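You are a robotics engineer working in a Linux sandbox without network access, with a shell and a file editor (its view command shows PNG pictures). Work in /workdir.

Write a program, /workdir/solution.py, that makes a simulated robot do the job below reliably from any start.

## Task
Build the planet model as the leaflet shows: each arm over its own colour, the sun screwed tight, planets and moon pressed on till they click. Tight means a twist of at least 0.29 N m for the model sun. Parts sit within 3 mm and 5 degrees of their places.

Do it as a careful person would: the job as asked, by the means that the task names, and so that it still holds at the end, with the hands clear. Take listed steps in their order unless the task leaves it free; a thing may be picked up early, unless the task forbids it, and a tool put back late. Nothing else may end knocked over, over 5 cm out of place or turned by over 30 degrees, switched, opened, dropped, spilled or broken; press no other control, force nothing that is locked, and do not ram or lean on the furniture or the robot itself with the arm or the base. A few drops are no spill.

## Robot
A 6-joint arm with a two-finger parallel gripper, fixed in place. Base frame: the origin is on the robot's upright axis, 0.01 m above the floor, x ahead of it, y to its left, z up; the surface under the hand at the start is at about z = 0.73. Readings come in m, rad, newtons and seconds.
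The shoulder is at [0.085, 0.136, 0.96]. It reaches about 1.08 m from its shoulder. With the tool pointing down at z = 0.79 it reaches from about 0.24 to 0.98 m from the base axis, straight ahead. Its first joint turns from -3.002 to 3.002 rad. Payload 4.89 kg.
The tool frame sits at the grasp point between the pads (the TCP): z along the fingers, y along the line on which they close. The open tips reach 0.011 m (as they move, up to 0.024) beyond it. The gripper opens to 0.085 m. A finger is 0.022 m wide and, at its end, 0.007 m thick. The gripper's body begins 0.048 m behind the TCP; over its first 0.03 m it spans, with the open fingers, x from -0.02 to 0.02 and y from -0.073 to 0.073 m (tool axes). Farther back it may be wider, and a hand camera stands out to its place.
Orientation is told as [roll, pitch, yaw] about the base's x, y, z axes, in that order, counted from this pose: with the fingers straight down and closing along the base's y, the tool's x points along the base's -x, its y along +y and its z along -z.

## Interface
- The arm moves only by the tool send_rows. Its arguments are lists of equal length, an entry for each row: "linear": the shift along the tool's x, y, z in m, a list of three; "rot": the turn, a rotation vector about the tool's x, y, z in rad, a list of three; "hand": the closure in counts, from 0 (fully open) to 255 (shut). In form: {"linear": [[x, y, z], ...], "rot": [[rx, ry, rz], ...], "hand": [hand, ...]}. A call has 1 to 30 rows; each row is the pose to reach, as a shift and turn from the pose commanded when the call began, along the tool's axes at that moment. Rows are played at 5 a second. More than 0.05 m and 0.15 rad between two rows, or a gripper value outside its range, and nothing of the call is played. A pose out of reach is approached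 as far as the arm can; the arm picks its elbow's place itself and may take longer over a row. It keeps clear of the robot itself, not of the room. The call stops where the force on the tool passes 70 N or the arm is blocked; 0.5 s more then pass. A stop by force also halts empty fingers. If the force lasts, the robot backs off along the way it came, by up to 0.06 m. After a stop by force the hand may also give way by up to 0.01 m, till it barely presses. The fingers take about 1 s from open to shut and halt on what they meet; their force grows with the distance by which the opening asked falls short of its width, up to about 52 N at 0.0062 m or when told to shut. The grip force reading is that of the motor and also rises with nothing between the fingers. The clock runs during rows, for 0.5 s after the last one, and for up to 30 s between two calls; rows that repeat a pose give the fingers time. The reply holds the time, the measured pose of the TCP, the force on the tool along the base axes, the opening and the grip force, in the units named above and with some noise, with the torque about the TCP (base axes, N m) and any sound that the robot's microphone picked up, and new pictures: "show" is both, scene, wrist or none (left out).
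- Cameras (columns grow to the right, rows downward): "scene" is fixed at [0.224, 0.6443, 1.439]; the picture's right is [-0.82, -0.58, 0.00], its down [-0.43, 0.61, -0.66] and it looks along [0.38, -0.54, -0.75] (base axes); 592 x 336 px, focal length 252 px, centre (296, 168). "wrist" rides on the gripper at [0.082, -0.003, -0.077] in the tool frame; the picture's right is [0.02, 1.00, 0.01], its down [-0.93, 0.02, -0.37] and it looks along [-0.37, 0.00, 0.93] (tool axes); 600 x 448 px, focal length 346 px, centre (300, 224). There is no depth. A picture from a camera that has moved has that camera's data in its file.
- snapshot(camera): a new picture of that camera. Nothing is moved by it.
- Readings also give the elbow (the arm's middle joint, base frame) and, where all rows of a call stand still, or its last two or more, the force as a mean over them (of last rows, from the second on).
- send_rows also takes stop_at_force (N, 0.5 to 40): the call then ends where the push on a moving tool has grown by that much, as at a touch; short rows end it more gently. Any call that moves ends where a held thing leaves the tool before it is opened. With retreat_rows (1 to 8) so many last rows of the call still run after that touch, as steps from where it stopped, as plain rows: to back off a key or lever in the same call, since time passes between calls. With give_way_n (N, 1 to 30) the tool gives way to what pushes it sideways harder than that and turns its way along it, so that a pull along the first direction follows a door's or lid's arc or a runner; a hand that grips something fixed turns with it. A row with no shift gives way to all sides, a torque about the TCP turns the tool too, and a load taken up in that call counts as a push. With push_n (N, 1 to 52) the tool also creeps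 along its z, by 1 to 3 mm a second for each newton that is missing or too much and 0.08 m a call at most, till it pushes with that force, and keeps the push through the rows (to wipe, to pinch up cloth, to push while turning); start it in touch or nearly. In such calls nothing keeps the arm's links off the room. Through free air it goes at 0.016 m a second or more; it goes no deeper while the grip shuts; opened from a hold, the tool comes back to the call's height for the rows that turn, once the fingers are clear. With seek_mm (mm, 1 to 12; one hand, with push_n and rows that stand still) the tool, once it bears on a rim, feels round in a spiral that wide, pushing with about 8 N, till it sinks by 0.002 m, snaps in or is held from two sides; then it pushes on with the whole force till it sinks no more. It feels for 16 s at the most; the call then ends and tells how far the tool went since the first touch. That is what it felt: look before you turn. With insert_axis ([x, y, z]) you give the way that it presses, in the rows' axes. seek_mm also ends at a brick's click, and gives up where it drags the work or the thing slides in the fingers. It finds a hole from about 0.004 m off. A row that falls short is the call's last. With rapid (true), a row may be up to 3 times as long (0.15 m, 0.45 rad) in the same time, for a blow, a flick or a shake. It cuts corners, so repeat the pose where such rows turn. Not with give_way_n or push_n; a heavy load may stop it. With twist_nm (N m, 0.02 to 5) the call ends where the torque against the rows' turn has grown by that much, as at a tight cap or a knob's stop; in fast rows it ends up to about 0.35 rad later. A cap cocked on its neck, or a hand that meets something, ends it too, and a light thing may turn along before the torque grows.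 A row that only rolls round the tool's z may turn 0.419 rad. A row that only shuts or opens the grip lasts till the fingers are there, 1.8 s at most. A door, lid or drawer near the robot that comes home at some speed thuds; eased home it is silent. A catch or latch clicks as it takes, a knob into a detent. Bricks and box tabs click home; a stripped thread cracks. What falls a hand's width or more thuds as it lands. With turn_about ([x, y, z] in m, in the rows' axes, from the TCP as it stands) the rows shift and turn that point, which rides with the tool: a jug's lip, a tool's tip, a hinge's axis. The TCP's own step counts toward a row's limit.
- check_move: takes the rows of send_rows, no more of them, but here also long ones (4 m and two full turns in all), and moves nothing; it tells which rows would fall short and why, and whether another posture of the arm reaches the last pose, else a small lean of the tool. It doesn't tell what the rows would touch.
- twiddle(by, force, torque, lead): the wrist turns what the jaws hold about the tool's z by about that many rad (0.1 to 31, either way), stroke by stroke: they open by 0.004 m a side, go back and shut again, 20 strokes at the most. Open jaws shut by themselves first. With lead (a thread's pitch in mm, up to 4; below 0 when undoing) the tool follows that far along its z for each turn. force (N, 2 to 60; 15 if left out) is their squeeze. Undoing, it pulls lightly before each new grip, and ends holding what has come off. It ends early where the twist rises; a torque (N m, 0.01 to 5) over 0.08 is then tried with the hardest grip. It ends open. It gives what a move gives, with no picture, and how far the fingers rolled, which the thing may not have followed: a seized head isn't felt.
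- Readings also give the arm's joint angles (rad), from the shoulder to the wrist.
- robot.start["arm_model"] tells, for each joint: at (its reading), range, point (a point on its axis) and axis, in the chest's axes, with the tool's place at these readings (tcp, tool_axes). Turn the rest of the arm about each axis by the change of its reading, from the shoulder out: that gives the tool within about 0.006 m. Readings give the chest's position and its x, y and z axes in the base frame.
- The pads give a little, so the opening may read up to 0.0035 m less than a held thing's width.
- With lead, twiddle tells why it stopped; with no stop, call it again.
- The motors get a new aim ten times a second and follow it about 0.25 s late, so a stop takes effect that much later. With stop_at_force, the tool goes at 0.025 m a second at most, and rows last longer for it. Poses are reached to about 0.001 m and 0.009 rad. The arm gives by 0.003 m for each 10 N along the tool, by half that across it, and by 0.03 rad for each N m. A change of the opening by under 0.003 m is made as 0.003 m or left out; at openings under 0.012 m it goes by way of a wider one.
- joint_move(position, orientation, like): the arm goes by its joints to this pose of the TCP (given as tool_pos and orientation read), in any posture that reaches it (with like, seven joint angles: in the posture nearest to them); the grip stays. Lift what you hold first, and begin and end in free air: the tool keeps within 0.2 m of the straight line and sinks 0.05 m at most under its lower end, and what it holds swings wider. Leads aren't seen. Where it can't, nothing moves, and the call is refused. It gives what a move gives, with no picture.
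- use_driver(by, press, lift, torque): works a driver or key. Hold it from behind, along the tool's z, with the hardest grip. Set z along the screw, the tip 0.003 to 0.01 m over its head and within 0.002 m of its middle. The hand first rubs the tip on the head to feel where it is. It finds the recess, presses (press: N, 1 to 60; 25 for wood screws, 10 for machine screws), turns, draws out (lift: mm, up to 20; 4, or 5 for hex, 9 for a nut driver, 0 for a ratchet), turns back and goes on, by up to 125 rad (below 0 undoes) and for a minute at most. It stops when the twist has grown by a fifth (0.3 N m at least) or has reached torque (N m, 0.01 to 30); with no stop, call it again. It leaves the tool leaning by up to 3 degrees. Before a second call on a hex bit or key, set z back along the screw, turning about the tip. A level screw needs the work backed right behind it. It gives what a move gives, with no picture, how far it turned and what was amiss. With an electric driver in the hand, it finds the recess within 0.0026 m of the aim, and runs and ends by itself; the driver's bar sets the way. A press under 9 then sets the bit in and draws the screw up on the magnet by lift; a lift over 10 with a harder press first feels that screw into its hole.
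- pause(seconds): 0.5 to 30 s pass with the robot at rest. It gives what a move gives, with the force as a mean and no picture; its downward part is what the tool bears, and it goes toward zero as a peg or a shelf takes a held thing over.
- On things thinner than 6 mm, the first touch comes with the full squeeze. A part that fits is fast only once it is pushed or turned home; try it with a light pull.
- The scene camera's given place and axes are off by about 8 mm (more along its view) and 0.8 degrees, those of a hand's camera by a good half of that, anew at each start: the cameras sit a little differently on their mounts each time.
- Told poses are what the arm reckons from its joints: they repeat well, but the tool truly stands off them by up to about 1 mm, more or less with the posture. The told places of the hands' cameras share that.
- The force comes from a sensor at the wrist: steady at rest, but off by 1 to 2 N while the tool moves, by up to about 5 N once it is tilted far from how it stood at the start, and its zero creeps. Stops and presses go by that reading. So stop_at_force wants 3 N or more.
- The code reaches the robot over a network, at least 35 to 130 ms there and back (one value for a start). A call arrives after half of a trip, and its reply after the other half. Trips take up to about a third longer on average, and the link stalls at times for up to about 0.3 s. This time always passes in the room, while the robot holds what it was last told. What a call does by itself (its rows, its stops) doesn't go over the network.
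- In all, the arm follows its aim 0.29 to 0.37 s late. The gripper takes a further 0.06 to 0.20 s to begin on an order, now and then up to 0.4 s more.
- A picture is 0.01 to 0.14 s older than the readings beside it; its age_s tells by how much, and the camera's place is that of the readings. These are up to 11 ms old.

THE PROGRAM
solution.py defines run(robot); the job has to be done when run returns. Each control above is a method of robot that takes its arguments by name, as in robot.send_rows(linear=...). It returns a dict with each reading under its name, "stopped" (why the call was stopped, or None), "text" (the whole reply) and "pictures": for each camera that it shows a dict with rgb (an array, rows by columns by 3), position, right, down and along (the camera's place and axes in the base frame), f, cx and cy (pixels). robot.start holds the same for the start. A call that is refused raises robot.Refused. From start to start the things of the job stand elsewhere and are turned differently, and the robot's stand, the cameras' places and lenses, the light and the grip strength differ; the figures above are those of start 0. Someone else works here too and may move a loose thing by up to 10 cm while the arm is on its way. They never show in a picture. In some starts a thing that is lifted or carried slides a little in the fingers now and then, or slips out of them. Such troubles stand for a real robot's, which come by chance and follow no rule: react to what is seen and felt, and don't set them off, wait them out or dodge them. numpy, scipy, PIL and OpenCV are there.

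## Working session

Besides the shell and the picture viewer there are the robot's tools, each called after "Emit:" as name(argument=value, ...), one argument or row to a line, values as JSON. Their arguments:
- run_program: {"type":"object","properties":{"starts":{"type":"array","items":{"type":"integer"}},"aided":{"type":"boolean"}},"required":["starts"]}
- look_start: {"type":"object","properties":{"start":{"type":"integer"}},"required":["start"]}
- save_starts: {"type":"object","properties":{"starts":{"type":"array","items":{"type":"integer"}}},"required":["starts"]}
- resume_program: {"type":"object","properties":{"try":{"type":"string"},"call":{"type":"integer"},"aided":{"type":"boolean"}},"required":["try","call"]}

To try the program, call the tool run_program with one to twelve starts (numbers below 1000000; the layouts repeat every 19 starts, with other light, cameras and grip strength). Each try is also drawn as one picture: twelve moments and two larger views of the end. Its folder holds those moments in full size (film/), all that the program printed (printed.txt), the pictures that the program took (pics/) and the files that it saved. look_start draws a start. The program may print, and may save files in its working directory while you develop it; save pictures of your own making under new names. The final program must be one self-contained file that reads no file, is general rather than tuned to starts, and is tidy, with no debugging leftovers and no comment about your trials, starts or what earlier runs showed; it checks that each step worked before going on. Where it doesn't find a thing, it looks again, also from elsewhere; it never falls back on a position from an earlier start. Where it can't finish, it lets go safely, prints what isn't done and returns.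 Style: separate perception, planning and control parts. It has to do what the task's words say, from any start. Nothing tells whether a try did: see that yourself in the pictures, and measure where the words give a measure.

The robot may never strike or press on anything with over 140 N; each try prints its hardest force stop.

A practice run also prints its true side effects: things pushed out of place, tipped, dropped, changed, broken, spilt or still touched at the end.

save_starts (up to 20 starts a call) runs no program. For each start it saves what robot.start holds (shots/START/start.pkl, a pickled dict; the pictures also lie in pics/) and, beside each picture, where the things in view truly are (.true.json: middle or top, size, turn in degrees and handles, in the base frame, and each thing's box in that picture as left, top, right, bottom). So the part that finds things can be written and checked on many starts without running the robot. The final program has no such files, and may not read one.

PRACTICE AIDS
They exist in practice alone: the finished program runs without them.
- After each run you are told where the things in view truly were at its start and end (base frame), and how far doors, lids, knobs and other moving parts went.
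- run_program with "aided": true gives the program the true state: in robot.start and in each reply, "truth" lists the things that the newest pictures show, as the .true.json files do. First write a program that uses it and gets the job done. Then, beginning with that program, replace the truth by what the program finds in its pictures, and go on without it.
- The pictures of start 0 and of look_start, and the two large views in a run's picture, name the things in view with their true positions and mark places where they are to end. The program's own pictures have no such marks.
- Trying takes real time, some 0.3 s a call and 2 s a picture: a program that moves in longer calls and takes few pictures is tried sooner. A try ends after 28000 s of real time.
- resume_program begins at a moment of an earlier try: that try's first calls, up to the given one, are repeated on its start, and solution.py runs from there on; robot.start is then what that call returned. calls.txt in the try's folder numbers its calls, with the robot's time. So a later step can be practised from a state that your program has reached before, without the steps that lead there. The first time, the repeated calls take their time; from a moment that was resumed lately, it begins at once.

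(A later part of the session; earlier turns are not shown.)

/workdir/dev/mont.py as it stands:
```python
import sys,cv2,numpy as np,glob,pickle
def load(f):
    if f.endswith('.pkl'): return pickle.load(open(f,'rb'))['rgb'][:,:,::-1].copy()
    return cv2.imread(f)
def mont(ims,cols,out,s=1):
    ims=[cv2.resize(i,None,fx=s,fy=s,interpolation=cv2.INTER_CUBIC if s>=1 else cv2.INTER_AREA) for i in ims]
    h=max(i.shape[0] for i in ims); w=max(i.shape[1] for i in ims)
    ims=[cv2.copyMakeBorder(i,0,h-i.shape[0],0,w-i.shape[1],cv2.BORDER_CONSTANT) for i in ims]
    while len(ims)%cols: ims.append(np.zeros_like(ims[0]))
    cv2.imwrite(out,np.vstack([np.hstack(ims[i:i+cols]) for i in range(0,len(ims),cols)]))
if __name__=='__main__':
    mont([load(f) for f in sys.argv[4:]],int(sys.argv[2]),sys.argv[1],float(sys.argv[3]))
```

```bash
cd /workdir && cat src/p7*
```

```text
# ======================================================================================================================
# The job
# ======================================================================================================================

ATTEMPTS = 6
SEATED, TIGHT, TIGHTENING = 0.18, 0.29, 0.39
THREAD_PITCH = 1.0 * MM
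WRIST_SWING = 2.9
ARM_GIVE = 0.3 * MM
FEELING_OFFSETS = np.vstack([np.zeros(3), circle(np.zeros(3), 0.9 * MM, 6)[:, :3], circle(np.zeros(3), 1.8 * MM, 10)[:, :3]])


class Builder:
    """Takes the leaflet's steps in order, checks each one and takes it up again after a setback."""

    def __init__(self, robot):
        self.scene = Scene()
        self.planner = Planner(self.scene, Kinematics(robot.start))
        self.hand = Hand(robot, self.planner)
        self.scout = Scout(self.hand, robot.start)
        self.planned = self.origin = None  # of the part in the hand: the grasp as planned, and where it lay
        self.fastened = set()

    def build(self):
        if not self.persist("survey", self.scout.survey):
            return
        for part in PARTS:
            self.make_room()
            if not self.persist(part.name, self.install, part) and part not in PLANETS:
                return

    def persist(self, subject, step, *arguments):
        """Takes a step until it works. Returns whether it did."""
        for _ in range(ATTEMPTS):
            try:
                self.free_hand()
                step(*arguments)
                return True
            except Setback as setback:
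                print(f"{subject}: {setback}")
        return False

    def make_room(self):
        for part in PARTS:
            if part in self.scene.loose and self.planner.in_the_way(part):
                self.persist(part.name, self.clear_away, part)

    def clear_away(self, part):
        self.scout.inspect(part)
        self.rehouse(part)

    def install(self, part):
        lost = part not in self.scene.loose
        if lost and (isinstance(part, Sleeve) or part in self.fastened) and self.scout.check_mounted(part):
            return
        if not lost or part in self.fastened or not self.unhook(part):
            self.fetch(part)
        if part is SUN:
            self.screw_on()
        elif part in PLANETS:
            self.press_on(part)
        else:
            self.slide_on(part)
        if not self.scout.check_mounted(part):
            raise Setback("it doesn't show in its place")

    def unhook(self, part):
        """Picks the part up if it hangs loosely on the post or on its pin. Returns whether it did."""
        hand, scene, pose = self.hand, self.scene, self.scout.find_caught(part)
        if pose is None:
            return False
        scene.loose[part] = pose
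        try:
            if not self.pick_to_mount(part):
                raise Setback("it is caught where the hand can't get at it")
        finally:
            scene.loose.pop(part, None)
        if hand.rise(max(scene.seat(part).p[2] + scene.peg(part) + 0.02 - hand.load.p[2], 0), stop_at_force=5):
            hand.let_go()
            hand.rise()
            raise Setback("it is stuck")
        return True

    def fetch(self, part):
        """Picks the part up, first standing it upright or moving it if need be."""
        for _ in range(6):
            pose = self.scout.inspect(part)
            if pose.tilt < (0.6 if isinstance(part, Sleeve) else 0.1) and self.pick_to_mount(part):
                return
            self.rehouse(part)
        raise Setback("it can't be stood where the hand can take it")

    def pick_to_mount(self, part):
        """Picks the part up in a way that fits the model. Returns False, without moving, if there is none."""
        grasp = self.planner.grasp(part, self.planner.mounting(part), self.hand.spin)
        if grasp:
            self.pick(part, grasp)
        return grasp is not None

    def rehouse(self, part):
        """Moves the part to a free place or, if the fingers can't get at it, a part that lies next to it."""
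        loose = self.scene.loose
        gaps = {other: gap_between(placed(part.body, loose[part]), placed(other.body, pose)) for other, pose in loose.items()}
        for other in sorted((other for other in gaps if gaps[other] < 0.025), key=gaps.get):
            plan = self.planner.rehousing(other, self.hand.spin)
            if plan:
                self.pick(other, plan[0])
                self.set_down(plan[1])
                if self.scene.loose[other].tilt < 0.2:
                    self.scout.upset.remove(other)
                return
        raise Setback("the hand can't get at it")

    def pick(self, part, grasp):
        hand, loose = self.hand, self.scene.loose
        hand.grasp = self.planned = grasp
        hand.set_fingers(grasp.opening)
        if not hand.travel(backed_off(loose[part] @ grasp.held.inverse(), HOVER, grasp.side)):
            raise Setback("there is no clear way to it")
        pose = loose[part] = self.origin = self.scout.last_look(part)
        tool = pose @ grasp.held.inverse()
        self.scout.upset.add(part)
        hand.move(tool, 0.005, stop_at_force=5)
        if norm(hand.tool.p - tool.p) > 2.5 * MM:
            hand.rise(side=grasp.side)
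            raise Setback("the fingers met something on the way down")
        hand.set_fingers(0)
        if not hand.is_full():
            hand.let_go()
            hand.rise(side=grasp.side)
            raise Setback("the fingers didn't close on it")
        hand.part, hand.load = part, loose.pop(part).shifted(tool.R[:, 1] * tool.local(hand.tool.p)[1])
        self.scout.see_load(carried=False)
        hand.rise(side=grasp.side)

    def hover(self, target, height):
        """Carries the part to this height over the target and sees how it sits. Returns the goal and the view."""
        hand = self.hand
        for _, goal in islice(self.planner.placings(self.planned, target, hand.spin), 5):
            if hand.travel(goal.shifted(UP * height) @ hand.grasp.held.inverse()):
                return goal, self.scout.see_load(carried=True)
        raise Setback("there is no clear way to its place")

    def lower(self, goal, height, force, step, **options):
        """Brings the part straight down to the goal from this height. Returns how far above the goal it ends."""
        hand = self.hand
        tool = goal @ hand.grasp.held.inverse()
        hand.move(tool.shifted(UP * height), 0.012)
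        hand.move(tool.shifted(-UP * 2 * MM), step, stop_at_force=force, **options)
        return hand.load.p[2] - goal.p[2]

    def set_down(self, target):
        hand, part = self.hand, self.hand.part
        goal, _ = self.hover(target, HOVER)
        self.lower(goal, 0.006, 3, 0.0015)
        self.scene.loose[part] = settled(part, hand.load, self.scene.board)
        hand.let_go()
        hand.rise()

    def free_hand(self):
        """After a setback, sets down what is still in the hand and checks that the stand is where it was."""
        part = self.hand.part
        if part:
            axes = self.origin.R if isinstance(part, Ball) or self.origin.tilt > TOPPLED else np.eye(3)
            target = self.planner.parking(part, axes, self.hand.tool.p)
            self.set_down(target._replace(goals=target.goals + [(10.0, self.origin)]))
            self.scout.refind_stand()

    def slide_on(self, part):
        """Threads an arm or the sleeve on to the post."""
        hand, scene = self.hand, self.scene
        target, stand = self.planner.mounting(part), scene.stand
        post = scene.peg(part) - scene.drop(part)
        goal, view = self.hover(target, post + 0.022)
        if not self.scout.follow_stand(view):
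            raise Setback("the stand has been moved")
        short = self.lower(scene.stand @ stand.inverse() @ goal, post + 0.004, 9, 0.005, give_way_n=2)
        if short > 3 * MM:
            hand.rise(post + 0.022 - short)
            raise Setback("it doesn't go down the post")
        hand.let_go()
        hand.rise(post + 0.022)

    def feel_for_hole(self, goal, peg):
        """Lowers a ball's hole over a peg of this length, feeling round where it comes down on its rim."""
        for offset in FEELING_OFFSETS:
            if self.lower(goal.shifted(offset), peg + 2.5 * MM, 4, 0.001) < peg - 2 * MM:
                return
        self.hand.rise()
        raise Setback("its hole doesn't find the pin")

    def press_on(self, planet):
        hand, scene = self.hand, self.scene
        arm, pin = ARMS[PLANETS[planet][0]], PLANETS[planet][1]
        goal, view = self.hover(self.planner.mounting(planet), HOVER)
        followed = self.scout.follow_stand(view)
        top = measure_pin(arm, pin, scene.seat(arm), view)
        if top is None and not followed:
            raise Setback("its pin isn't where it was")
        goal = Pose(scene.seat(planet).p if top is None else top + UP * planet.foot * goal.scale, goal.R, goal.scale)
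        self.feel_for_hole(goal, scene.peg(planet))
        for force in (6, 9, 12, 16, 22, 30, 40):
            short = hand.load.p[2] - goal.p[2]
            if hand.heard_click() or short < -3 * MM - ARM_GIVE * force / 2 or (force > 12 and short > 2 * MM):
                break
            hand.move(hand.tool.shifted(-UP * (short + 1.5 * MM + ARM_GIVE * force)), 0.001, stop_at_force=force)
        if not hand.heard_click():
            hand.rise()
            raise Setback("it doesn't click")
        self.fastened.add(planet)
        hand.let_go()
        hand.rise()

    def screw_on(self):
        hand, scene = self.hand, self.scene
        goal, view = self.hover(self.planner.mounting(SUN), HOVER)
        if not self.scout.follow_stand(view):
            raise Setback("the stand has been moved")
        hand.twist(-WRIST_SWING - hand.roll, 0.41)
        seat = scene.seat(SUN)
        self.feel_for_hole(Pose(seat.p, hand.load.R, seat.scale), scene.peg(SUN))
        twist = 0.0
        for _ in range(16):
            stroke = WRIST_SWING - hand.roll
            if hand.twist(stroke, 0.2, THREAD_PITCH * stroke / (2 * np.pi), twist_nm=0.08):
                twist = self.tighten()
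            if twist > SEATED:
                break
            self.regrip(-WRIST_SWING)
        self.fastened.add(SUN)
        hand.let_go()
        hand.rise()
        if twist < TIGHT:
            print(f"The sun isn't tight: the twist reached {twist:.2f} N m.")

    def regrip(self, roll):
        """Takes a new grip with the wrist at this roll. Returns the torque reading of the free hand."""
        hand = self.hand
        hand.let_go()
        hand.twist(roll - hand.roll, 0.41)
        rest = hand.reply["ft_torque"][2]
        hand.set_fingers(0)
        return rest

    def tighten(self):
        """Twists in small steps, bearing down so that the stand doesn't turn along. Returns the twist reached."""
        hand, reached = self.hand, 0.0
        for push in (12, 17):
            rest, peaks = self.regrip(-1.0), [-1.0] * 4 + [0.0]
            while len(peaks) < 25 and peaks[-5] + 0.015 < peaks[-1] < TIGHTENING:
                hand.twist(0.05, 0.03, push_n=push)
                peaks.append(max(peaks[-1], hand.reply["ft_torque"][2] - rest))
            reached = max(reached, peaks[-1])
            if not SEATED < reached < TIGHT + 0.05:
                break
        return reached

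    def withdraw(self):
        """Leaves the hand empty and well clear of the model."""
        hand = self.hand
        try:
            self.free_hand()
        except Setback:
            hand.move(hand.tool.shifted(UP * (self.scene.board.p[2] - hand.tool.p[2])), 0.005, stop_at_force=4)
            hand.let_go()
        hand.travel(Pose(0.55 * heading(bearing(hand.tool.p)) + UP * (BOARD_LEVEL + 0.33), tool_axes(hand.spin)))


def run(robot):
    builder = Builder(robot)
    for stage in (builder.build, builder.withdraw):
        try:
            stage()
        except (Setback, robot.Refused) as trouble:
            print(f"Stopped: {trouble}")
    missing = [part.name for part in PARTS if part not in builder.scene.built]
    print(f"Not fitted: {', '.join(missing)}." if missing else "The model is built.")
```

```bash
cd /workdir && cat src/p6*; cat src/p1*
```

```text
# ======================================================================================================================
# Control
# ======================================================================================================================

BOARD_LEVEL = 0.745
# Views of the stand: the camera's distance, the hand's yaw from the stand's bearing, its pitch and a step to the side.
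CALIBRATION_VIEWS = [(0.42, 0, 0.35, 0), (0.32, 0, 0.3, -0.16), (0.28, -1.5, -0.4, 0), (0.31, -2.6, 0.3, 0),
                     (0.32, 0, 0.3, 0.16), (0.28, 1.5, -0.4, 0), (0.31, 2.6, 0.3, 0)]
# Close views of each kind of part: their number, distance and slant.
CLOSE_VIEWS = {Arm: (2, 0.2, 0.8), Sleeve: (2, 0.2, 0.8), RingedBall: (3, 0.18, 0.8), Ball: (3, 0.16, 1.1)}


class Setback(Exception):
    """A step didn't work; the job looks again and takes it up anew."""


class Hand:
    """Moves the arm and the fingers, and keeps their latest readings."""

    def __init__(self, robot, planner):
        self.robot, self.planner = robot, planner
        self.closure = 0
        self.part = self.grasp = None
        self.read(robot.start)
        self.aim = self.tool

    def read(self, reply):
        self.reply, self.opening = reply, reply["grip_width"]
        self.tool = Pose(reply["tool_pos"], Rotation.from_euler("xyz", reply["orientation"]).as_matrix() @ TOOL_DOWN)
        self.roll = reply["joint angles"][-1]
        self.spin = reply["joint angles"][0] - self.roll

    def send(self, steps, **options):
        """Plays poses given in the frame of the commanded pose, the aim. Returns whether something stopped them."""
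        shifts, turns = [step.p.tolist() for step in steps], [turn_vector(step.R).tolist() for step in steps]
        self.read(self.robot.send_rows(linear=shifts, rot=turns, hand=[self.closure] * len(steps), **options))
        self.aim = self.aim @ Pose(shifts[-1], turn(turns[-1]))
        if norm(self.aim.p - self.tool.p) > MM:
            self.aim.p = self.tool.p
        if norm(turn_vector(self.aim.R.T @ self.tool.R)) > 0.01:
            self.aim.R = self.tool.R
        if self.part and not self.is_full():
            self.let_go()
            raise Setback("it slipped out of the fingers")
        return bool(self.reply["stopped"])

    @property
    def load(self):
        """The pose of the part in the hand."""
        return self.tool @ self.grasp.held

    @load.setter
    def load(self, pose):
        self.grasp = self.grasp._replace(held=self.tool.inverse() @ pose)

    def is_full(self):
        return abs(self.opening - self.grasp.width) < 3 * MM

    def heard_click(self):
        return any(sound in told for told in self.reply["text"].splitlines() if told.startswith("heard")
                   for sound in ("snap", "click"))

    def move(self, goal, step=0.045, **options):
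        """Goes straight to the goal. Returns whether something stopped the hand."""
        for _ in range(10):
            way = self.planner.kinematics.glide(self.aim, goal, step)
            if self.send([self.aim.inverse() @ pose for pose in way[:30]], **options):
                return True
            if len(way) <= 30:
                break
        return False

    def travel(self, goal):
        """Goes to the goal by a clear route. Returns False, without moving, if there is none."""
        if self.part:
            route = self.planner.carrying_route(self.tool, goal, self.opening, placed(self.part.body, self.grasp.held))
        else:
            route = self.planner.route(self.tool, goal, self.opening)
        for corner in route or []:
            if self.move(corner) or norm(self.tool.p - corner.p) > 0.012:
                raise Setback("the arm stopped on its way")
        return route is not None

    def rise(self, by=HOVER, side=UP, **options):
        return self.move(backed_off(self.tool, by, side), 0.012, **options)

    def set_fingers(self, opening):
        self.closure = int(np.interp(opening / MM, [0, 9, 13.3, 18.3, 25.4, 35.1, 52.3, 68.3, 85],
                                     [255, 230, 215, 200, 180, 150, 100, 50, 0]))
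        self.send([HERE] * 2)

    def let_go(self):
        self.part = None
        self.set_fingers(self.grasp.opening)

    def twist(self, angle, step, advance=0.0, **options):
        """Rolls the tool about its own axis. Returns whether something stopped it."""
        count = int(abs(angle) / step) + 1
        return self.send([Pose(UP * advance * k / count, turn(UP * angle * k / count)) for k in range(1, count + 1)],
                         **options)

    def picture(self):
        self.send([HERE] * 2, show="wrist")
        return self.reply["pictures"]["wrist"]


class Scout:
    """Takes the wrist camera where it is needed and keeps the scene up to date."""

    def __init__(self, hand, start):
        self.hand, self.planner, self.scene = hand, hand.planner, hand.planner.scene
        self.first_views = [View(start["pictures"][camera]) for camera in ("scene", "wrist")]
        self.camera = self.planner.camera = hand.tool.inverse() @ self.first_views[1].told
        self.mount, self.white = HERE, None
        self.false_leads, self.doubted = [], HERE
        self.upset = set()  # parts that were handled and not stood upright afterwards

    def view(self):
        picture = self.hand.picture()
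        return self.balanced(View(picture, self.mount, self.hand.tool(box_corners(hand_boxes(self.hand.opening)[:6]))))

    def balanced(self, view):
        white = board_white(view, self.scene.board)
        view.white = self.white = self.white if white is None else white
        return view

    def look_at(self, point, distance, slant, **wishes):
        """A view of the point, or None if the camera can't get there."""
        hand = self.hand
        choices = self.planner.viewpoints(hand.tool, hand.opening, point, distance, slant, **wishes)
        return self.view() if any(map(hand.travel, islice(choices, 10))) else None

    def look_around(self, point, count, distance, slant, radius=0.0):
        """Views of a thing of this radius, each from another side."""
        views = []
        for _ in range(count):
            views += filter(None, [self.look_at(point, distance, slant, seen=views, radius=radius)])
        return views

    def stand_guesses(self):
        """Places at which to look for the stand: where the first pictures show it, then all along the table."""
        spots = [spot_stand(view, np.array([0.55, 0, BOARD_LEVEL]), (0.6, 1.0), 0.004) for view in self.first_views]
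        return ([pose for _, pose in sorted(spots, key=lambda s: -s[0]) if pose and 0.35 < norm(pose.p[:2]) < 0.95]
                + [Pose(0.65 * heading(angle) + UP * BOARD_LEVEL) for angle in (0, 0.5, 1, -0.5, -1)])

    def circle_stand(self, guess):
        """Views of the stand from all sides, each with the pose at which it shows the stand."""
        views, sightings = [], []
        for distance, facing, pitch, aside in CALIBRATION_VIEWS:
            self.scene.expect_stand(sightings[0] if sightings else guess)
            stand = self.scene.stand
            axes = tool_axes(bearing(stand.p) + facing, pitch)
            eye = stand.p + UP * STAND_TOP + axes @ (aside * self.camera.R[:, 0] - distance * self.camera.R[:, 2])
            tool = self.planner.kinematics.within_reach(Pose(eye - axes @ self.camera.p, axes))
            view = self.hand.travel(tool) and self.view()
            sighting = view and sight_stand(view, stand)
            if sighting:
                views.append(view)
                sightings.append(sighting)
            elif not sightings:
                break
        return views, sightings

    def find_fixtures(self):
        """Finds the stand and the board, and calibrates the camera on the way. Returns the views taken."""
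        for guess in self.stand_guesses():
            views, sightings = self.circle_stand(guess)
            if len(views) >= 4:
                stand, mount, agreement = calibrate(views, sightings)
                if agreement > 0.8:
                    self.mount, self.planner.camera, self.scene.stand = mount, self.camera @ mount, stand
                    self.scene.board = find_board(views + self.first_views[:1], stand)
                    return [self.balanced(view) for view in views]
        raise Setback("the stand is nowhere to be seen")

    def sweep(self, distance, slant):
        """Views that cover the board and the table round it."""
        board = self.scene.board
        columns = np.linspace(-0.46, 0.46, round(1.7 / distance))
        spots = board([(u, v, 0) for k, u in enumerate(columns) for v in (-0.16, 0.02, 0.2)[::(-1) ** k]])
        return list(filter(None, [self.look_at(spot, distance, slant, yaw=board.yaw + np.pi / 2) for spot in spots]))

    def survey(self):
        scene = self.scene
        self.hand.set_fingers(0)
        views = self.find_fixtures()
        scene.sectors = read_sectors(views, scene.stand)
        views += self.sweep(0.28, 0.0)
        scene.board = refine_board(scene.board, views)
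        scene.leaflet = find_leaflet(views, scene.board)
        for _ in range(2):
            self.find_missing(views)
        self.search(*PARTS)

    def find_missing(self, views, **hints):
        scene = self.scene
        missing = [part for part in PARTS if part not in scene.loose and part not in scene.built]
        scene.loose.update(locate(missing, views, scene.board, scene.obstacles(drop=0), upset=self.upset, **hints))

    def search(self, *parts):
        """Looks over the whole table, closer each time, until these parts show."""
        scene = self.scene
        for distance, slant in ((0.28, 0.25), (0.22, 0.5)):
            if any(part not in scene.loose for part in parts):
                views = self.sweep(distance, slant) + self.look_around(scene.stand.p, 4, distance, 0.8)
                known, scene.loose = scene.loose, {}
                self.find_missing(views, guesses=known.items(), skipped=self.false_leads)
                scene.loose = {**known, **scene.loose}

    def refresh(self, part, views, centre):
        """Finds the part, and those of its neighbours that these views show, anew."""
        loose = self.scene.loose
        shown = [other for other, pose in loose.items() if other is part
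                 or (norm(pose.p[:2] - centre[:2]) < 0.1 and len(views_of(other, pose, views)) > 1)]
        self.find_missing(views, centre=centre, reach=0.15, guesses=[(other, loose.pop(other)) for other in shown])

    def inspect(self, part):
        """Looks closely at a loose part, makes sure that it is this one and returns its pose."""
        scene = self.scene
        for _ in range(4):
            self.search(part)
            if part not in scene.loose:
                self.false_leads.clear()
                raise Setback("it is nowhere to be seen")
            centre = scene.loose[part](UP * part.face)
            views = self.look_around(centre, *CLOSE_VIEWS[type(part)], part.radius)
            if isinstance(part, Arm):
                views += self.look_at_pins(part, views)
            self.refresh(part, views, centre)
            if part not in scene.loose:
                self.false_leads.append(centre)
                self.find_missing(self.look_around(centre, 3, 0.3, 0.3), skipped=self.false_leads)
            elif norm(scene.loose[part].p[:2] - centre[:2]) < 0.025 and self.identify(part, views):
                self.false_leads.clear()
                if type(part) is Ball:
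                    self.orient(part, views)
                elif type(part) is RingedBall:
                    scene.loose[part] = orient_ring(part, scene.loose[part], views)
                return scene.loose[part]
        raise Setback("it isn't where it seemed to be")

    def look_at_pins(self, arm, views):
        """Further views of a loose arm's pins: one if these don't show them, one from each side if it has fallen."""
        pose = self.scene.loose[arm]
        if arm in self.upset or pose.tilt > TOPPLED:
            sides = heading(pose.yaw + np.array([-1.3, 1.3]))
        else:
            sides = [] if any(view.shows(arm.risers, pose).all() for view in views) else [None]
        return list(filter(None, [self.look_at(pose(0.6 * arm.pins[0]), 0.2, 0.6, side=side) for side in sides]))

    def identify(self, part, views):
        """Whether these close views show the part itself. If they show a similar one, the two are swapped."""
        scene, pose = self.scene, self.scene.loose[part]
        alike = [other for other in PARTS if type(other) is type(part) and other not in [part, *scene.built]
                 and abs(other.radius / part.radius - 1) < 0.25]
        winner = best_match([part, *alike], pose, views)
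        if winner in scene.loose:
            scene.loose[part] = scene.loose[winner]
        else:
            del scene.loose[part]
        scene.loose[winner] = pose
        return winner is part

    def orient(self, ball, views):
        """Finds out which way the ball's neck points, from more sides if that isn't plain."""
        board, pose = self.scene.board, self.scene.loose[ball]
        for _ in range(2 if ball is SUN or ball in self.upset else 0):
            views += filter(None, [self.look_at(pose.p, 0.15, 1.1, seen=views, radius=ball.radius)])
        for remaining in range(4, -1, -1):
            pose, _ = fit(ball.outline, pose, views, slack(0.003, 0.003))
            pose, doubt = orient_ball(ball, pose, views, board, ball not in self.upset)
            if doubt is None or not remaining:
                break
            views += filter(None, [self.look_at(pose.p, 0.15, 1.1, seen=views, radius=ball.radius, side=doubt)])
        self.scene.loose[ball] = pose

    def last_look(self, part):
        """The part's pose just before the grip. A doubt is dropped once the part is found again in the same place."""
        pose = self.scene.loose[part]
        found = confirm(part, pose, self.view())
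        if found is None and norm(pose.p - self.doubted.p) > 2 * MM:
            self.doubted = pose
            raise Setback("it has been moved")
        return found or pose

    def see_load(self, carried):
        """Measures how the part sits between the fingers. Returns the view."""
        hand, view = self.hand, self.view()
        hand.load = measure_held(hand.part, hand.load, hand.tool, view, carried)
        return view

    def follow_stand(self, view):
        """Measures the stand again in this view. Returns whether it was seen where it was."""
        stand = track_stand(self.scene.stand, view)
        self.scene.stand = stand or self.scene.stand
        return stand is not None

    def refind_stand(self):
        """Looks for the stand from above, in case it was moved."""
        scene, views = self.scene, []
        for slant in (0.0, 0.4, 0.4):
            view = self.look_at(scene.stand.p, 0.38, slant, seen=views)
            if view is None or self.follow_stand(view):
                return
            views.append(view)
            scene.stand = recover_stand(scene.stand, scene.sectors, view) or scene.stand

    def check_mounted(self, part):
        """Counts the part as built if a close look shows it in its place on the model. Returns whether it does."""
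        scene, views = self.scene, []
        scene.built.append(part)
        shown = False
        try:
            while len(views) < 3 and not shown:
                middle = scene.seat(part)(0.7 * part.pins[0] if isinstance(part, Arm) else np.zeros(3))
                view = self.look_at(middle, 0.24, 0.5, seen=views, radius=part.radius)
                if not view:
                    break
                views.append(view)
                if not self.follow_stand(view):
                    self.refind_stand()
                shown = shows_mounted(part, scene.seat(part), scene.drop(part), view)
        finally:
            if not shown:
                scene.built.remove(part)
        return shown

    def find_caught(self, part):
        """The pose of a part that has slipped on to the post or on to its pin, or None if it isn't there."""
        seat, peg = self.scene.seat(part), self.scene.peg(part)
        self.scene.loose[part] = seat.shifted(UP * peg)
        views = self.look_around(seat.p + UP * peg * 0.7, 3, 0.22, 0.8, part.radius)
        del self.scene.loose[part]
        return locate_on_peg(part, seat, peg, views) if views else None
"""Builds the planet model: arms and sleeve on the post, sun screwed tight, planets and moon pressed on."""
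from collections import namedtuple
from copy import copy
from heapq import heapify, heappop, heappush, nlargest
from itertools import islice, product, takewhile

import cv2
import numpy as np
from scipy.ndimage import maximum_filter
from scipy.optimize import linear_sum_assignment
from scipy.spatial.transform import Rotation

# ======================================================================================================================
# Geometry helpers
# ======================================================================================================================

MM = 0.001
UP = np.array([0.0, 0.0, 1.0])
TOOL_DOWN = np.diag([-1.0, 1.0, -1.0])


def norm(v):
    return np.linalg.norm(v, axis=-1)


def unit(v):
    v = np.asarray(v, float)
    return v / np.maximum(norm(v), 1e-12)[..., None]


def wrap(angle):
    return (angle + np.pi) % (2 * np.pi) - np.pi


def heading(angle):
    return np.stack([np.cos(angle), np.sin(angle), np.zeros_like(angle, float)], -1)


def bearing(v):
    return np.arctan2(v[..., 1], v[..., 0])


def turn(vector):
    return cv2.Rodrigues(np.asarray(vector, float))[0]


def turn_vector(matrix):
    return Rotation.from_matrix(matrix).as_rotvec()


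def swing(a, b):
    """The shortest turn vector that takes direction a to direction b."""
    axis = np.cross(a, b)
    return unit(axis) * np.arctan2(norm(axis), a @ b)


def tool_axes(yaw, pitch=0.0):
    """The tool's axes with the camera looking along the heading yaw; a negative pitch points the fingers that way."""
    return turn(UP * yaw) @ turn([0, pitch, 0]) @ TOOL_DOWN


class Pose:
    """A frame: origin p, axes R and the scale of what is drawn in it."""

    def __init__(self, p, R=np.eye(3), scale=1.0):
        self.p, self.R, self.scale = np.array(p, float), R, scale

    def __call__(self, points):
        return self.p + self.scale * np.asarray(points) @ self.R.T

    def __matmul__(self, other):
        return Pose(self(other.p), self.R @ other.R, self.scale * other.scale)

    def local(self, points):
        return (points - self.p) @ self.R / self.scale

    def inverse(self):
        return Pose(self.local(np.zeros(3)), self.R.T, 1 / self.scale)

    def shifted(self, by):
        return Pose(self.p + by, self.R, self.scale)

    def turned(self, by, about=None):
        about = self.p if about is None else about
        return Pose(about + turn(by) @ (self.p - about), turn(by) @ self.R, self.scale)

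    def nudged(self, x):
        """Changed by seven numbers: shift, turn and growth."""
        return Pose(self.p + x[:3], turn(x[3:6]) @ self.R, self.scale * (1 + x[6]))

    @property
    def yaw(self):
        return bearing(self.R[:, 0])

    @property
    def tilt(self):
        return np.arccos(np.clip(self.R[2, 2], -1, 1))


HERE = Pose([0, 0, 0])


def line(a, b, count):
    """Points and tangents along a straight edge, its ends left out."""
    a, b = np.array(a, float), np.array(b, float)
    return np.hstack([a + np.outer(np.linspace(0.12, 0.88, count), b - a), np.tile(unit(b - a), (count, 1))])


def circle(centre, radius, count):
    """Points and tangents round a level circle."""
    angles = np.arange(count) * 2 * np.pi / count
    return np.hstack([np.asarray(centre) + radius * heading(angles), heading(angles + np.pi / 2)])


def polygon(corners, count):
    return np.vstack([line(a, b, count) for a, b in zip(corners, np.roll(corners, -1, 0))])


def level_grid(centre, half, cell, yaw=0.0):
    """A level grid of points; its columns run along the heading yaw."""
    u, v = np.meshgrid(*[np.arange(-int(h / cell), int(h / cell) + 1) * cell for h in np.broadcast_to(half, 2)])
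    return centre + u[..., None] * heading(yaw) + v[..., None] * heading(yaw + np.pi / 2)
```

```bash
cd /workdir && cat src/p2*; cat dev/ed.py dev/lib.py
```

```text
# ======================================================================================================================
# The kit: nominal shapes, scaled to what the camera measures, and colours as shares of the board's white
# ======================================================================================================================

BOARD_HALF, BOARD_THICKNESS = np.array([427.8, 169.8]) * MM, 9.0 * MM
BOARD_CORNERS = np.array([[1, 1, 0], [-1, 1, 0], [-1, -1, 0], [1, -1, 0]]) * [*BOARD_HALF, 0]
PEGS, PEG_RADIUS = np.array(list(product((219, 292, 365), (-10, 58, 126), [7.4]))) * MM, 6.7 * MM
LEAFLET_CORNERS = np.array([[-210, 0, 0], [210, 0, 0], [210, 187, 263], [-210, 187, 263]]) * MM
STAND_RADIUS, STAND_TOP = 89.5 * MM, 19.6 * MM
COLLAR_TOP, POST_TOP = 25.4 * MM, 149.8 * MM
KITE = np.array([[19.9, 0, 19.6], [66.6, -19.45, 19.6], [84.3, 0, 19.6], [66.6, 19.45, 19.6]]) * MM
SECTORS = [turn(UP * k * np.pi / 4) for k in range(8)]
KITE_EDGES = np.vstack([polygon(KITE @ sector.T, 6) for sector in SECTORS])
HUB_HEIGHT, HOLE_HALF = 11.65 * MM, 5.85 * MM
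BAR_HALF, BAR_HEIGHT = 4.8 * MM, 3.8 * MM
RISER_RADIUS, RISER_TOP, PIN_RADIUS, PIN_TOP = 3.7 * MM, 21.4 * MM, 1.8 * MM, 28.2 * MM
RING_RESTS = [(17.5 * MM, 0.75), (11.5 * MM, 2.7)]  # the height and tilt of Saturn's ring when it lies on its rim


def flanks(foot, radius, height, eye, count):
    """The two sides of an upright cylinder."""
    side = unit(np.cross(UP, eye - foot)) * radius
    return np.vstack([line(foot + s, foot + s + UP * height, count) for s in (side, -side)])


def bar_outline(a, b, eye):
    """The two outermost of a flat bar's four long edges."""
    side = unit(np.cross(UP, b - a)) * BAR_HALF
    offsets = sorted((s + UP * z for s in (side, -side) for z in (0, BAR_HEIGHT)), key=np.cross(b - a, eye - a).dot)
    return np.vstack([line(a + s, b + s, int(3 + norm(b - a) / 0.012)) for s in offsets[::3]])


def pin_outline(foot, eye):
    return np.vstack([flanks(foot + UP * BAR_HEIGHT, RISER_RADIUS, RISER_TOP - BAR_HEIGHT, eye, 5),
                      circle(foot + UP * RISER_TOP, RISER_RADIUS, 8),
                      flanks(foot + UP * RISER_TOP, PIN_RADIUS, PIN_TOP - RISER_TOP, eye, 2)])


def beads(points, radius):
    """Spheres, as rows of x, y, z and radius: the form in which the planner sees things."""
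    points = np.reshape(points, (-1, 3))
    return np.column_stack([points, np.full(len(points), radius)])


def placed(spheres, pose):
    return np.column_stack([pose(spheres[:, :3]), spheres[:, 3] * pose.scale])


def gap_between(a, b):
    """The smallest distance between two sets of spheres."""
    return np.min(norm(a[:, None, :3] - b[:, :3]) - a[:, None, 3] - b[:, 3], initial=np.inf)


def attitudes(yaws, pitches):
    """The tool's axes for all these angles, given in degrees."""
    return np.array([tool_axes(*angles) for angles in np.radians(list(product(yaws, pitches)))])


MAX_LEAN = 0.95
# Where a part can be held: a point, the width there, how far the finger tips go past it, the tool's axes, its most lean.
Handle = namedtuple("Handle", "point width depths axes lean", defaults=[MAX_LEAN])
FROM_ABOVE = attitudes(range(0, 360, 10), range(-48, 49, 6))
FROM_ANYWHERE = attitudes(range(0, 360, 10), range(-180, 180, 6))
ACROSS_BAR = attitudes((0, 180), range(-180, 180, 6))
ON_FACES = turn([np.pi / 2, 0, 0]) @ ACROSS_BAR


class Sleeve:
    """A hub with a square hole. Its frame lies in the middle of its underside."""

    def __init__(self, name, colour, radius, height, hole_turn=0.0):
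        self.name, self.colour, self.radius, self.height = name, np.array(colour), radius, height
        self.rim = circle(np.zeros(3), radius, 28)
        self.hole = polygon(heading(hole_turn + np.pi / 4 * np.arange(1, 8, 2)) * HOLE_HALF * 2 ** 0.5, 3)
        self.foot, self.face = 0.0, height
        self.handles = [Handle(UP * height, 2 * radius, height - np.array([1.3, 3.3, 5.3, 7.0]) * MM, FROM_ABOVE),
                        Handle(UP * height / 2, 2 * radius, [6 * MM, 4 * MM], FROM_ANYWHERE),
                        Handle(UP * height / 2, height, [0, -4 * MM], ON_FACES)]
        self.body = np.vstack([beads(circle(UP * z, radius - 5 * MM, 10)[:, :3], 5 * MM)
                               for z in (5 * MM, height - 5 * MM)])

    def outline(self, eye):
        """The end that faces the eye, with its hole, and the near part of the other end's rim."""
        far, near = np.outer([0, self.height][::1 if eye[2] > self.height / 2 else -1], np.eye(6)[2])
        seen = (unit(self.rim[:, :3]) * unit(eye - self.rim[:, :3])).sum(1) * self.height > 2 * MM
        return np.vstack([self.rim + near, self.hole + near, self.rim[seen] + far])

    def patch(self, eye):
        """Points that show the part's own colour."""
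        return circle(UP * self.height * np.clip(0.5 + unit(eye)[2], 0, 1), 0.78 * self.radius, 20)[:, :3]

    def features(self, eye):
        """Outlines, each with its patch, all of which have to show."""
        return [(Sleeve.outline(self, eye), self.patch(eye))]


class Arm(Sleeve):
    """A hub with a bar along x that carries one or two pins."""

    def __init__(self, name, colour, hole_turn, *pins):
        super().__init__(name, colour, 14.4 * MM, HUB_HEIGHT, np.radians(hole_turn))
        self.pins = np.array([[x, y, 0] for x, y in pins]) * MM
        self.bars = list(zip([heading(0.0) * self.radius, *self.pins], self.pins))
        self.spine = np.linspace(*self.bars[0], 20) + UP * BAR_HEIGHT
        along = [np.linspace(a, b, int(norm(b - a) / 0.006)) + UP * BAR_HEIGHT / 2 for a, b in self.bars]
        upright = [np.linspace(pin + UP * 0.006, pin + UP * (PIN_TOP - RISER_RADIUS), 4) for pin in self.pins]
        sides = [bar + s * unit(np.cross(UP, bar[-1] - bar[0])) for bar in along for s in (-3 * MM, 3 * MM)]
        self.body = np.vstack([self.body, beads(np.vstack(sides), BAR_HEIGHT / 2), beads(upright, RISER_RADIUS)])
        self.risers = np.vstack([np.linspace(pin + UP * 0.01, pin + UP * RISER_TOP, 5) for pin in self.pins])
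        for point in self.spine[6::4] - UP * BAR_HEIGHT / 2:
            self.handles += [Handle(point, 2 * BAR_HALF, [8 * MM, 4 * MM, MM], ACROSS_BAR, 1.45),
                             Handle(point, BAR_HEIGHT, [3 * MM], ON_FACES, 0.4)]

    def limb_features(self, eye):
        return [(np.vstack([bar_outline(a, b, eye) for a, b in self.bars]), self.spine),
                (np.vstack([pin_outline(pin, eye) for pin in self.pins]), self.risers)]

    def limb_outline(self, eye):
        return np.vstack([outline for outline, _ in self.limb_features(eye)])

    def outline(self, eye):
        return np.vstack([super().outline(eye), self.limb_outline(eye)])

    def features(self, eye):
        return super().features(eye) + self.limb_features(eye)


class Ball:
    """A ball that stands on a neck round its hole. Its frame lies in its middle; the neck ends at z = -foot."""

    def __init__(self, name, colour, radius, foot, neck_radius=4.2, hole_radius=2.1, banded=False):
        self.name, self.colour, self.radius, self.banded = name, np.array(colour), radius * MM, banded
        self.foot, self.face, self.neck_radius, self.hole_radius = foot * MM, 0.0, neck_radius * MM, hole_radius * MM
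        depths = np.array([8, 6, 4.5] if radius > 20 else [6, 4.5, 3]) * MM
        self.handles = [Handle(np.zeros(3), 2 * self.radius, depths, FROM_ABOVE)]
        self.body = beads(np.zeros(3), self.radius)
        rim = np.hypot(self.neck_radius, self.foot)
        self.fallen_tilt = np.arccos(self.foot / rim) + np.arccos(min((self.radius - 0.5 * MM) / rim, 0.95))

    def outline(self, eye):
        rim = circle(np.zeros(3), self.radius * (1 + 0.5 * self.radius ** 2 / (eye @ eye)), 36)
        return (rim.reshape(-1, 3) @ turn(swing(UP, unit(eye))).T).reshape(-1, 6)

    def patch(self, eye):
        """Points towards the top, where the light is most even."""
        middle = unit(unit(eye) + UP)
        ring = circle(np.zeros(3), middle[2] ** 2, 12)[:, :3] @ turn(swing(UP, middle)).T
        return self.radius * unit(np.vstack([middle + ring * spread for spread in (0.37, 0.66, 1.0)]))

    def features(self, eye):
        return [(self.outline(eye), self.patch(eye))]


class RingedBall(Ball):
    """Saturn, which is seen and held by its ring. Its frame lies in the middle of the ring."""

    def __init__(self, globe, colour, radius, foot):
        super().__init__(globe.name, colour, radius, foot)
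        self.globe = globe
        self.handles = [self.handles[0]._replace(axes=FROM_ANYWHERE)]
        self.body = np.vstack([beads(UP * (self.globe.foot - self.foot), self.globe.radius),
                               beads(circle(np.zeros(3), self.radius - 2 * MM, 24)[:, :3], 2 * MM)])

    def outline(self, eye):
        rim = circle(np.zeros(3), self.radius, 48)
        rim[:, 2] = -1.3 * MM * np.sign(eye[2] * (rim[:, :2] @ eye[:2] - self.radius ** 2))
        return rim

    def patch(self, eye):
        return circle(np.zeros(3), 0.82 * self.radius, 24)[:, :3]


# The leaflet's order: the arms from the bottom up, the sleeve, the sun, the large planets, then the small ones.
ARMS = [Arm("blue arm", (0.24, 0.47, 0.92), 45, (184.9, 0)),
        Arm("teal arm", (0.28, 0.82, 0.83), 45, (165.4, 0)),
        Arm("brown arm", (0.58, 0.39, 0.26), 0, (143.9, 0)),
        Arm("orange arm", (1.00, 0.58, 0.23), 0, (120.6, 0)),
        Arm("red arm", (0.87, 0.23, 0.21), 0, (99.2, 0)),
        Arm("green arm", (0.31, 0.74, 0.33), 0, (81.7, 0), (81.7, -33.4)),
        Arm("yellow arm", (0.99, 0.89, 0.28), 45, (64.3, 0)),
        Arm("grey arm", (0.61, 0.61, 0.63), 45, (48.9, 0))]
SQUARE_ARM = ARMS[2]  # its hole lies square to its bar, so its field faces a side of the post
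SLEEVE = Sleeve("sleeve", (0.59, 0.43, 0.12), 11.5 * MM, 17.5 * MM)
SUN = Ball("sun", (1.01, 0.85, 0.24), 23.2, 21.7, neck_radius=11.6, hole_radius=3.65)
# Each planet with the number of its arm and of its pin on that arm.
PLANETS = {Ball("Jupiter", (0.92, 0.64, 0.39), 18.1, 19.7, banded=True): (3, 0),
           RingedBall(Ball("Saturn", (0.8, 0.6, 0.38), 15.0, 17.0), (0.92, 0.84, 0.62), 25.2, 21.0): (2, 0),
           Ball("Uranus", (0.50, 0.84, 0.85), 12.95, 14.1): (1, 0),
           Ball("Neptune", (0.26, 0.41, 0.80), 12.2, 14.0): (0, 0),
           Ball("moon", (0.89, 0.89, 0.88), 7.7, 8.1): (5, 1),
           Ball("Mercury", (0.58, 0.57, 0.56), 8.6, 9.5): (7, 0),
           Ball("Venus", (0.95, 0.89, 0.50), 10.6, 11.5): (6, 0),
           Ball("Earth", (0.24, 0.49, 0.53), 10.7, 12.5): (5, 0),
           Ball("Mars", (0.80, 0.30, 0.22), 8.95, 10.1): (4, 0)}
PARTS = [*ARMS, SLEEVE, SUN, *PLANETS]
STAND_BODY = np.vstack([beads(circle(UP * STAND_TOP / 2, r * MM, r // 2)[:, :3], STAND_TOP / 2) for r in (20, 50, 80)]
                       + [beads(np.linspace(UP * COLLAR_TOP, UP * (POST_TOP - 6 * MM), 16), 6 * MM)])


import glob
def F(n): return glob.glob(f'/workdir/src/p{n}*.py')[0] if isinstance(n,int) else n
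def sub(f,a,b):
    f=F(f); s=open(f).read(); assert a in s,(f,a); open(f,'w').write(s.replace(a,b))
def between(f,a,b,new):
    f=F(f); s=open(f).read(); i=s.index(a); j=s.index(b,i+1) if b else len(s); open(f,'w').write(s[:i]+new+s[j:])
import pickle,glob,json,time,sys,os
for f in sorted(glob.glob('/workdir/src/p*.py')): exec(compile(open(f).read(),f,'exec'))
np.set_printoptions(precision=4,suppress=True,linewidth=200)
from mont import mont
def loadv(f,mount=Pose([0,0,0])):
    c=pickle.load(open(f,'rb'))
    v=View(c,mount,Pose(c['p'],c['R'])(box_corners(hand_boxes(c['w'])[:6]))); v.c=c; v.file=f
    return v
def truth(run):
    T={}
    for f in sorted(glob.glob(run+'/v*.pkl'))[::-1]:
        for t in pickle.load(open(f,'rb'))['truth'] or []:
            if 'size' in t: T[(t['name'],t['size'][0])]=t
    return list(T.values())
def tget(T,n): return ([t for t in T if n in t['name']]+[None])[0]
def calib(run):
    V=[loadv(f) for f in sorted(glob.glob(run+'/*_cal.pkl'))]
    t=tget(V[0].c['truth'],'stand')
    g=Pose([*t['centre'][:2],.745]); S=[]
    for v in V:
        s=sight_stand(v,g); S.append(s); g=s or g
    ok=[i for i,s in enumerate(S) if s]
    st,mount,ag=calibrate([V[i] for i in ok],[S[i] for i in ok])
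    return [V[i] for i in ok],st,mount,ag
def u8(im): return (np.nan_to_num(im)[...,::-1].clip(0,1)*255).astype('u1')
def data():
    for run,d in pickle.load(open('/workdir/tmp/data.pkl','rb')).items():
        yield run,Pose(**d['st']),Pose(**d['m']),Pose(**d['b']),d['T']
def facing(v,c,half,n):
    d=unit(c-v.camera.p); r=unit(np.cross(d,UP)); dn=np.cross(d,r)
    g=np.linspace(-half,half,n); X,Y=np.meshgrid(g,g)
    uv=v.project(c+X[...,None]*r+Y[...,None]*dn).astype('f4')
    return cv2.remap(v.c['rgb'][:,:,::-1].copy(),uv,None,cv2.INTER_CUBIC)
def label(im,s,y=12): cv2.putText(im,s,(2,y),0,.4,(255,0,255),1); return im
def true_poses(T,scale):
    out={}
    for t in T:
        n=t['name'].split()[-1]; c=np.array(t['centre'])
        if n=='arm':
            k=min(ARMS,key=lambda a:abs((a.pins[0,0]+.0192)*scale-t['size'][0])); y=np.radians(t['yaw'])
            p=c-heading(y)*((k.pins[0,0]+.0192)/2-.0144)*scale+(heading(y+np.pi/2)*.012*scale if len(k.pins)>1 else 0)-UP*.0141*scale
            P=Pose(p,turn(UP*y),scale)
        else:
            k=[k for k in PARTS if k.name.lower()==n]
            if not k: continue
            k=k[0]
            P=Pose(c-UP*.00875*scale if n=='sleeve' else c+UP*(-.0007 if n=='sun' else .001)*np.cos(np.radians(t['tilt'])),turn(UP*np.radians(t['yaw'])),scale)
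        P.t=t; out[k]=P
    return out
import warnings; warnings.simplefilter('ignore')
def views(run,pat,m,b):
    V=[loadv(f,m) for f in sorted(glob.glob(run+'/'+pat))]; w=np.ones(3,'f4')*.7
    for v in V:
        x=board_white(v,b); v.white=w=w if x is None else x
    return V
def draw(im,v,k,P,col=(255,0,255),z=1):
    for u in v.project(P(k.outline(P.local(v.camera.p))[:,:3])):
        if np.abs(u).max()<2000: cv2.circle(im,tuple(np.round((u+.5)*z-.5).astype(int).tolist()),0 if z==1 else 1,col,-1)
    return im
def part(n): return [p for p in PARTS if p.name==n][0]
_VC={}; _PF={}
def picfile(run,call):
    if run not in _PF:
        calls=[int(l.split()[0]) for l in open(run+'/log.txt') if "'show'" in l]
        files=sorted(glob.glob(run+'/pics/*_wrist.png'),key=lambda f:int(os.path.basename(f).split('_')[0]))
        _PF[run]=dict(zip(calls,files[max(len(files)-len(calls),1):]))
    return _PF[run][call]
def pic(run,call,hid=(),cam=None,white=None,told=None,f=None):
    key=(run,call)
    if key not in _VC:
        if len(_VC)>150: _VC.clear()
        rgb=cv2.imread(picfile(run,call))[:,:,::-1].copy(); T=Pose(*told[1:])
        c=dict(rgb=rgb,f=f,cx=rgb.shape[1]/2,cy=rgb.shape[0]/2,position=T.p,right=T.R[:,0],down=T.R[:,1],along=T.R[:,2])
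        v=View(c,T.inverse()@Pose(*cam[1:]),hid); v.c=c; v.call=call; _VC[key]=v
    v=_VC[key]; v.camera=Pose(*cam[1:]); v.white=white
    return v
def cook(x,run):
    if not isinstance(x,tuple): return x
    if x[0]=='Pose': return Pose(*x[1:])
    if x[0]=='Part': return part(x[1])
    if x[0]=='View': return pic(run,*x[1:])
    if x[0]=='dict': return {cook(k,run):cook(v,run) for k,v in x[1]}
    return [cook(v,run) for v in x[1]]
def events(run,*names,call=None,who=None):
    if not os.path.exists(run+'/events.pkl'): return
    f=open(run+'/events.pkl','rb')
    while True:
        try: n,c,a,r,T=pickle.load(f)
        except EOFError: return
        if n in names and call in (None,c) and (who is None or any(isinstance(x,tuple) and x[0]=='Part' and x[1] in who for x in a[1])): yield n,c,cook(a,run),cook(r,run),T
def R(p): return sorted(glob.glob('/workdir/runs/'+p),key=lambda r:(r.split('_start')[0],int(r.split('start')[1])))
def tru(T,k,s=1):
    for (n,size),(c,t) in T.items():
        n=n.split()[-1]
        if n==k.name.lower() or (n=='arm' and isinstance(k,Arm) and abs((k.pins[0,0]+.0192)*s-size)<.005): return t
def crop(v,p,half=50,z=3,marks=()):
    im=cv2.resize(v.c['rgb'][:,:,::-1],None,fx=z,fy=z,interpolation=cv2.INTER_CUBIC)
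    for (k,P),col in zip(marks,[(255,0,255),(0,255,0),(0,0,255)]*9):
        if P is not None: draw(im,v,k,P,col,z)
    u=np.clip(v.project(p),0,v.image.shape[1::-1]).astype(int); h=half*z
    return cv2.copyMakeBorder(im,h,h,h,h,0)[u[1]*z:u[1]*z+2*h,u[0]*z:u[0]*z+2*h].copy()
def state(run,call):
    f=open(run+'/states.pkl','rb'); best=None
    while True:
        try: x=pickle.load(f)
        except EOFError: break
        if x[0]<=call: best=x
    st=cook(best[2],run); sc=Scene(); sc.__dict__.update(st['scene']); kin=Kinematics.__new__(Kinematics); kin.__dict__.update(st['kin'])
    pl=Planner(sc,kin); pl.camera=st['camera']@st['mount']; return sc,pl
def fp(x): return x and '<%.1f %.1f %.1f y%.1f t%.1f>' % (*x.p * 1000, np.degrees(x.yaw), np.degrees(x.tilt))
def balls():
    for run,c,n,P,V,b,t in pickle.load(open('/workdir/tmp/balls.pkl','rb')):
        W=[]
        for d in V:
            v=View.__new__(View); v.__dict__.update(d); v.camera=Pose(**d['camera']); W.append(v)
        yield run,c,part(n),Pose(**P),W,Pose(**b),t
def body_at(k,P): return placed(k.body,P)
```

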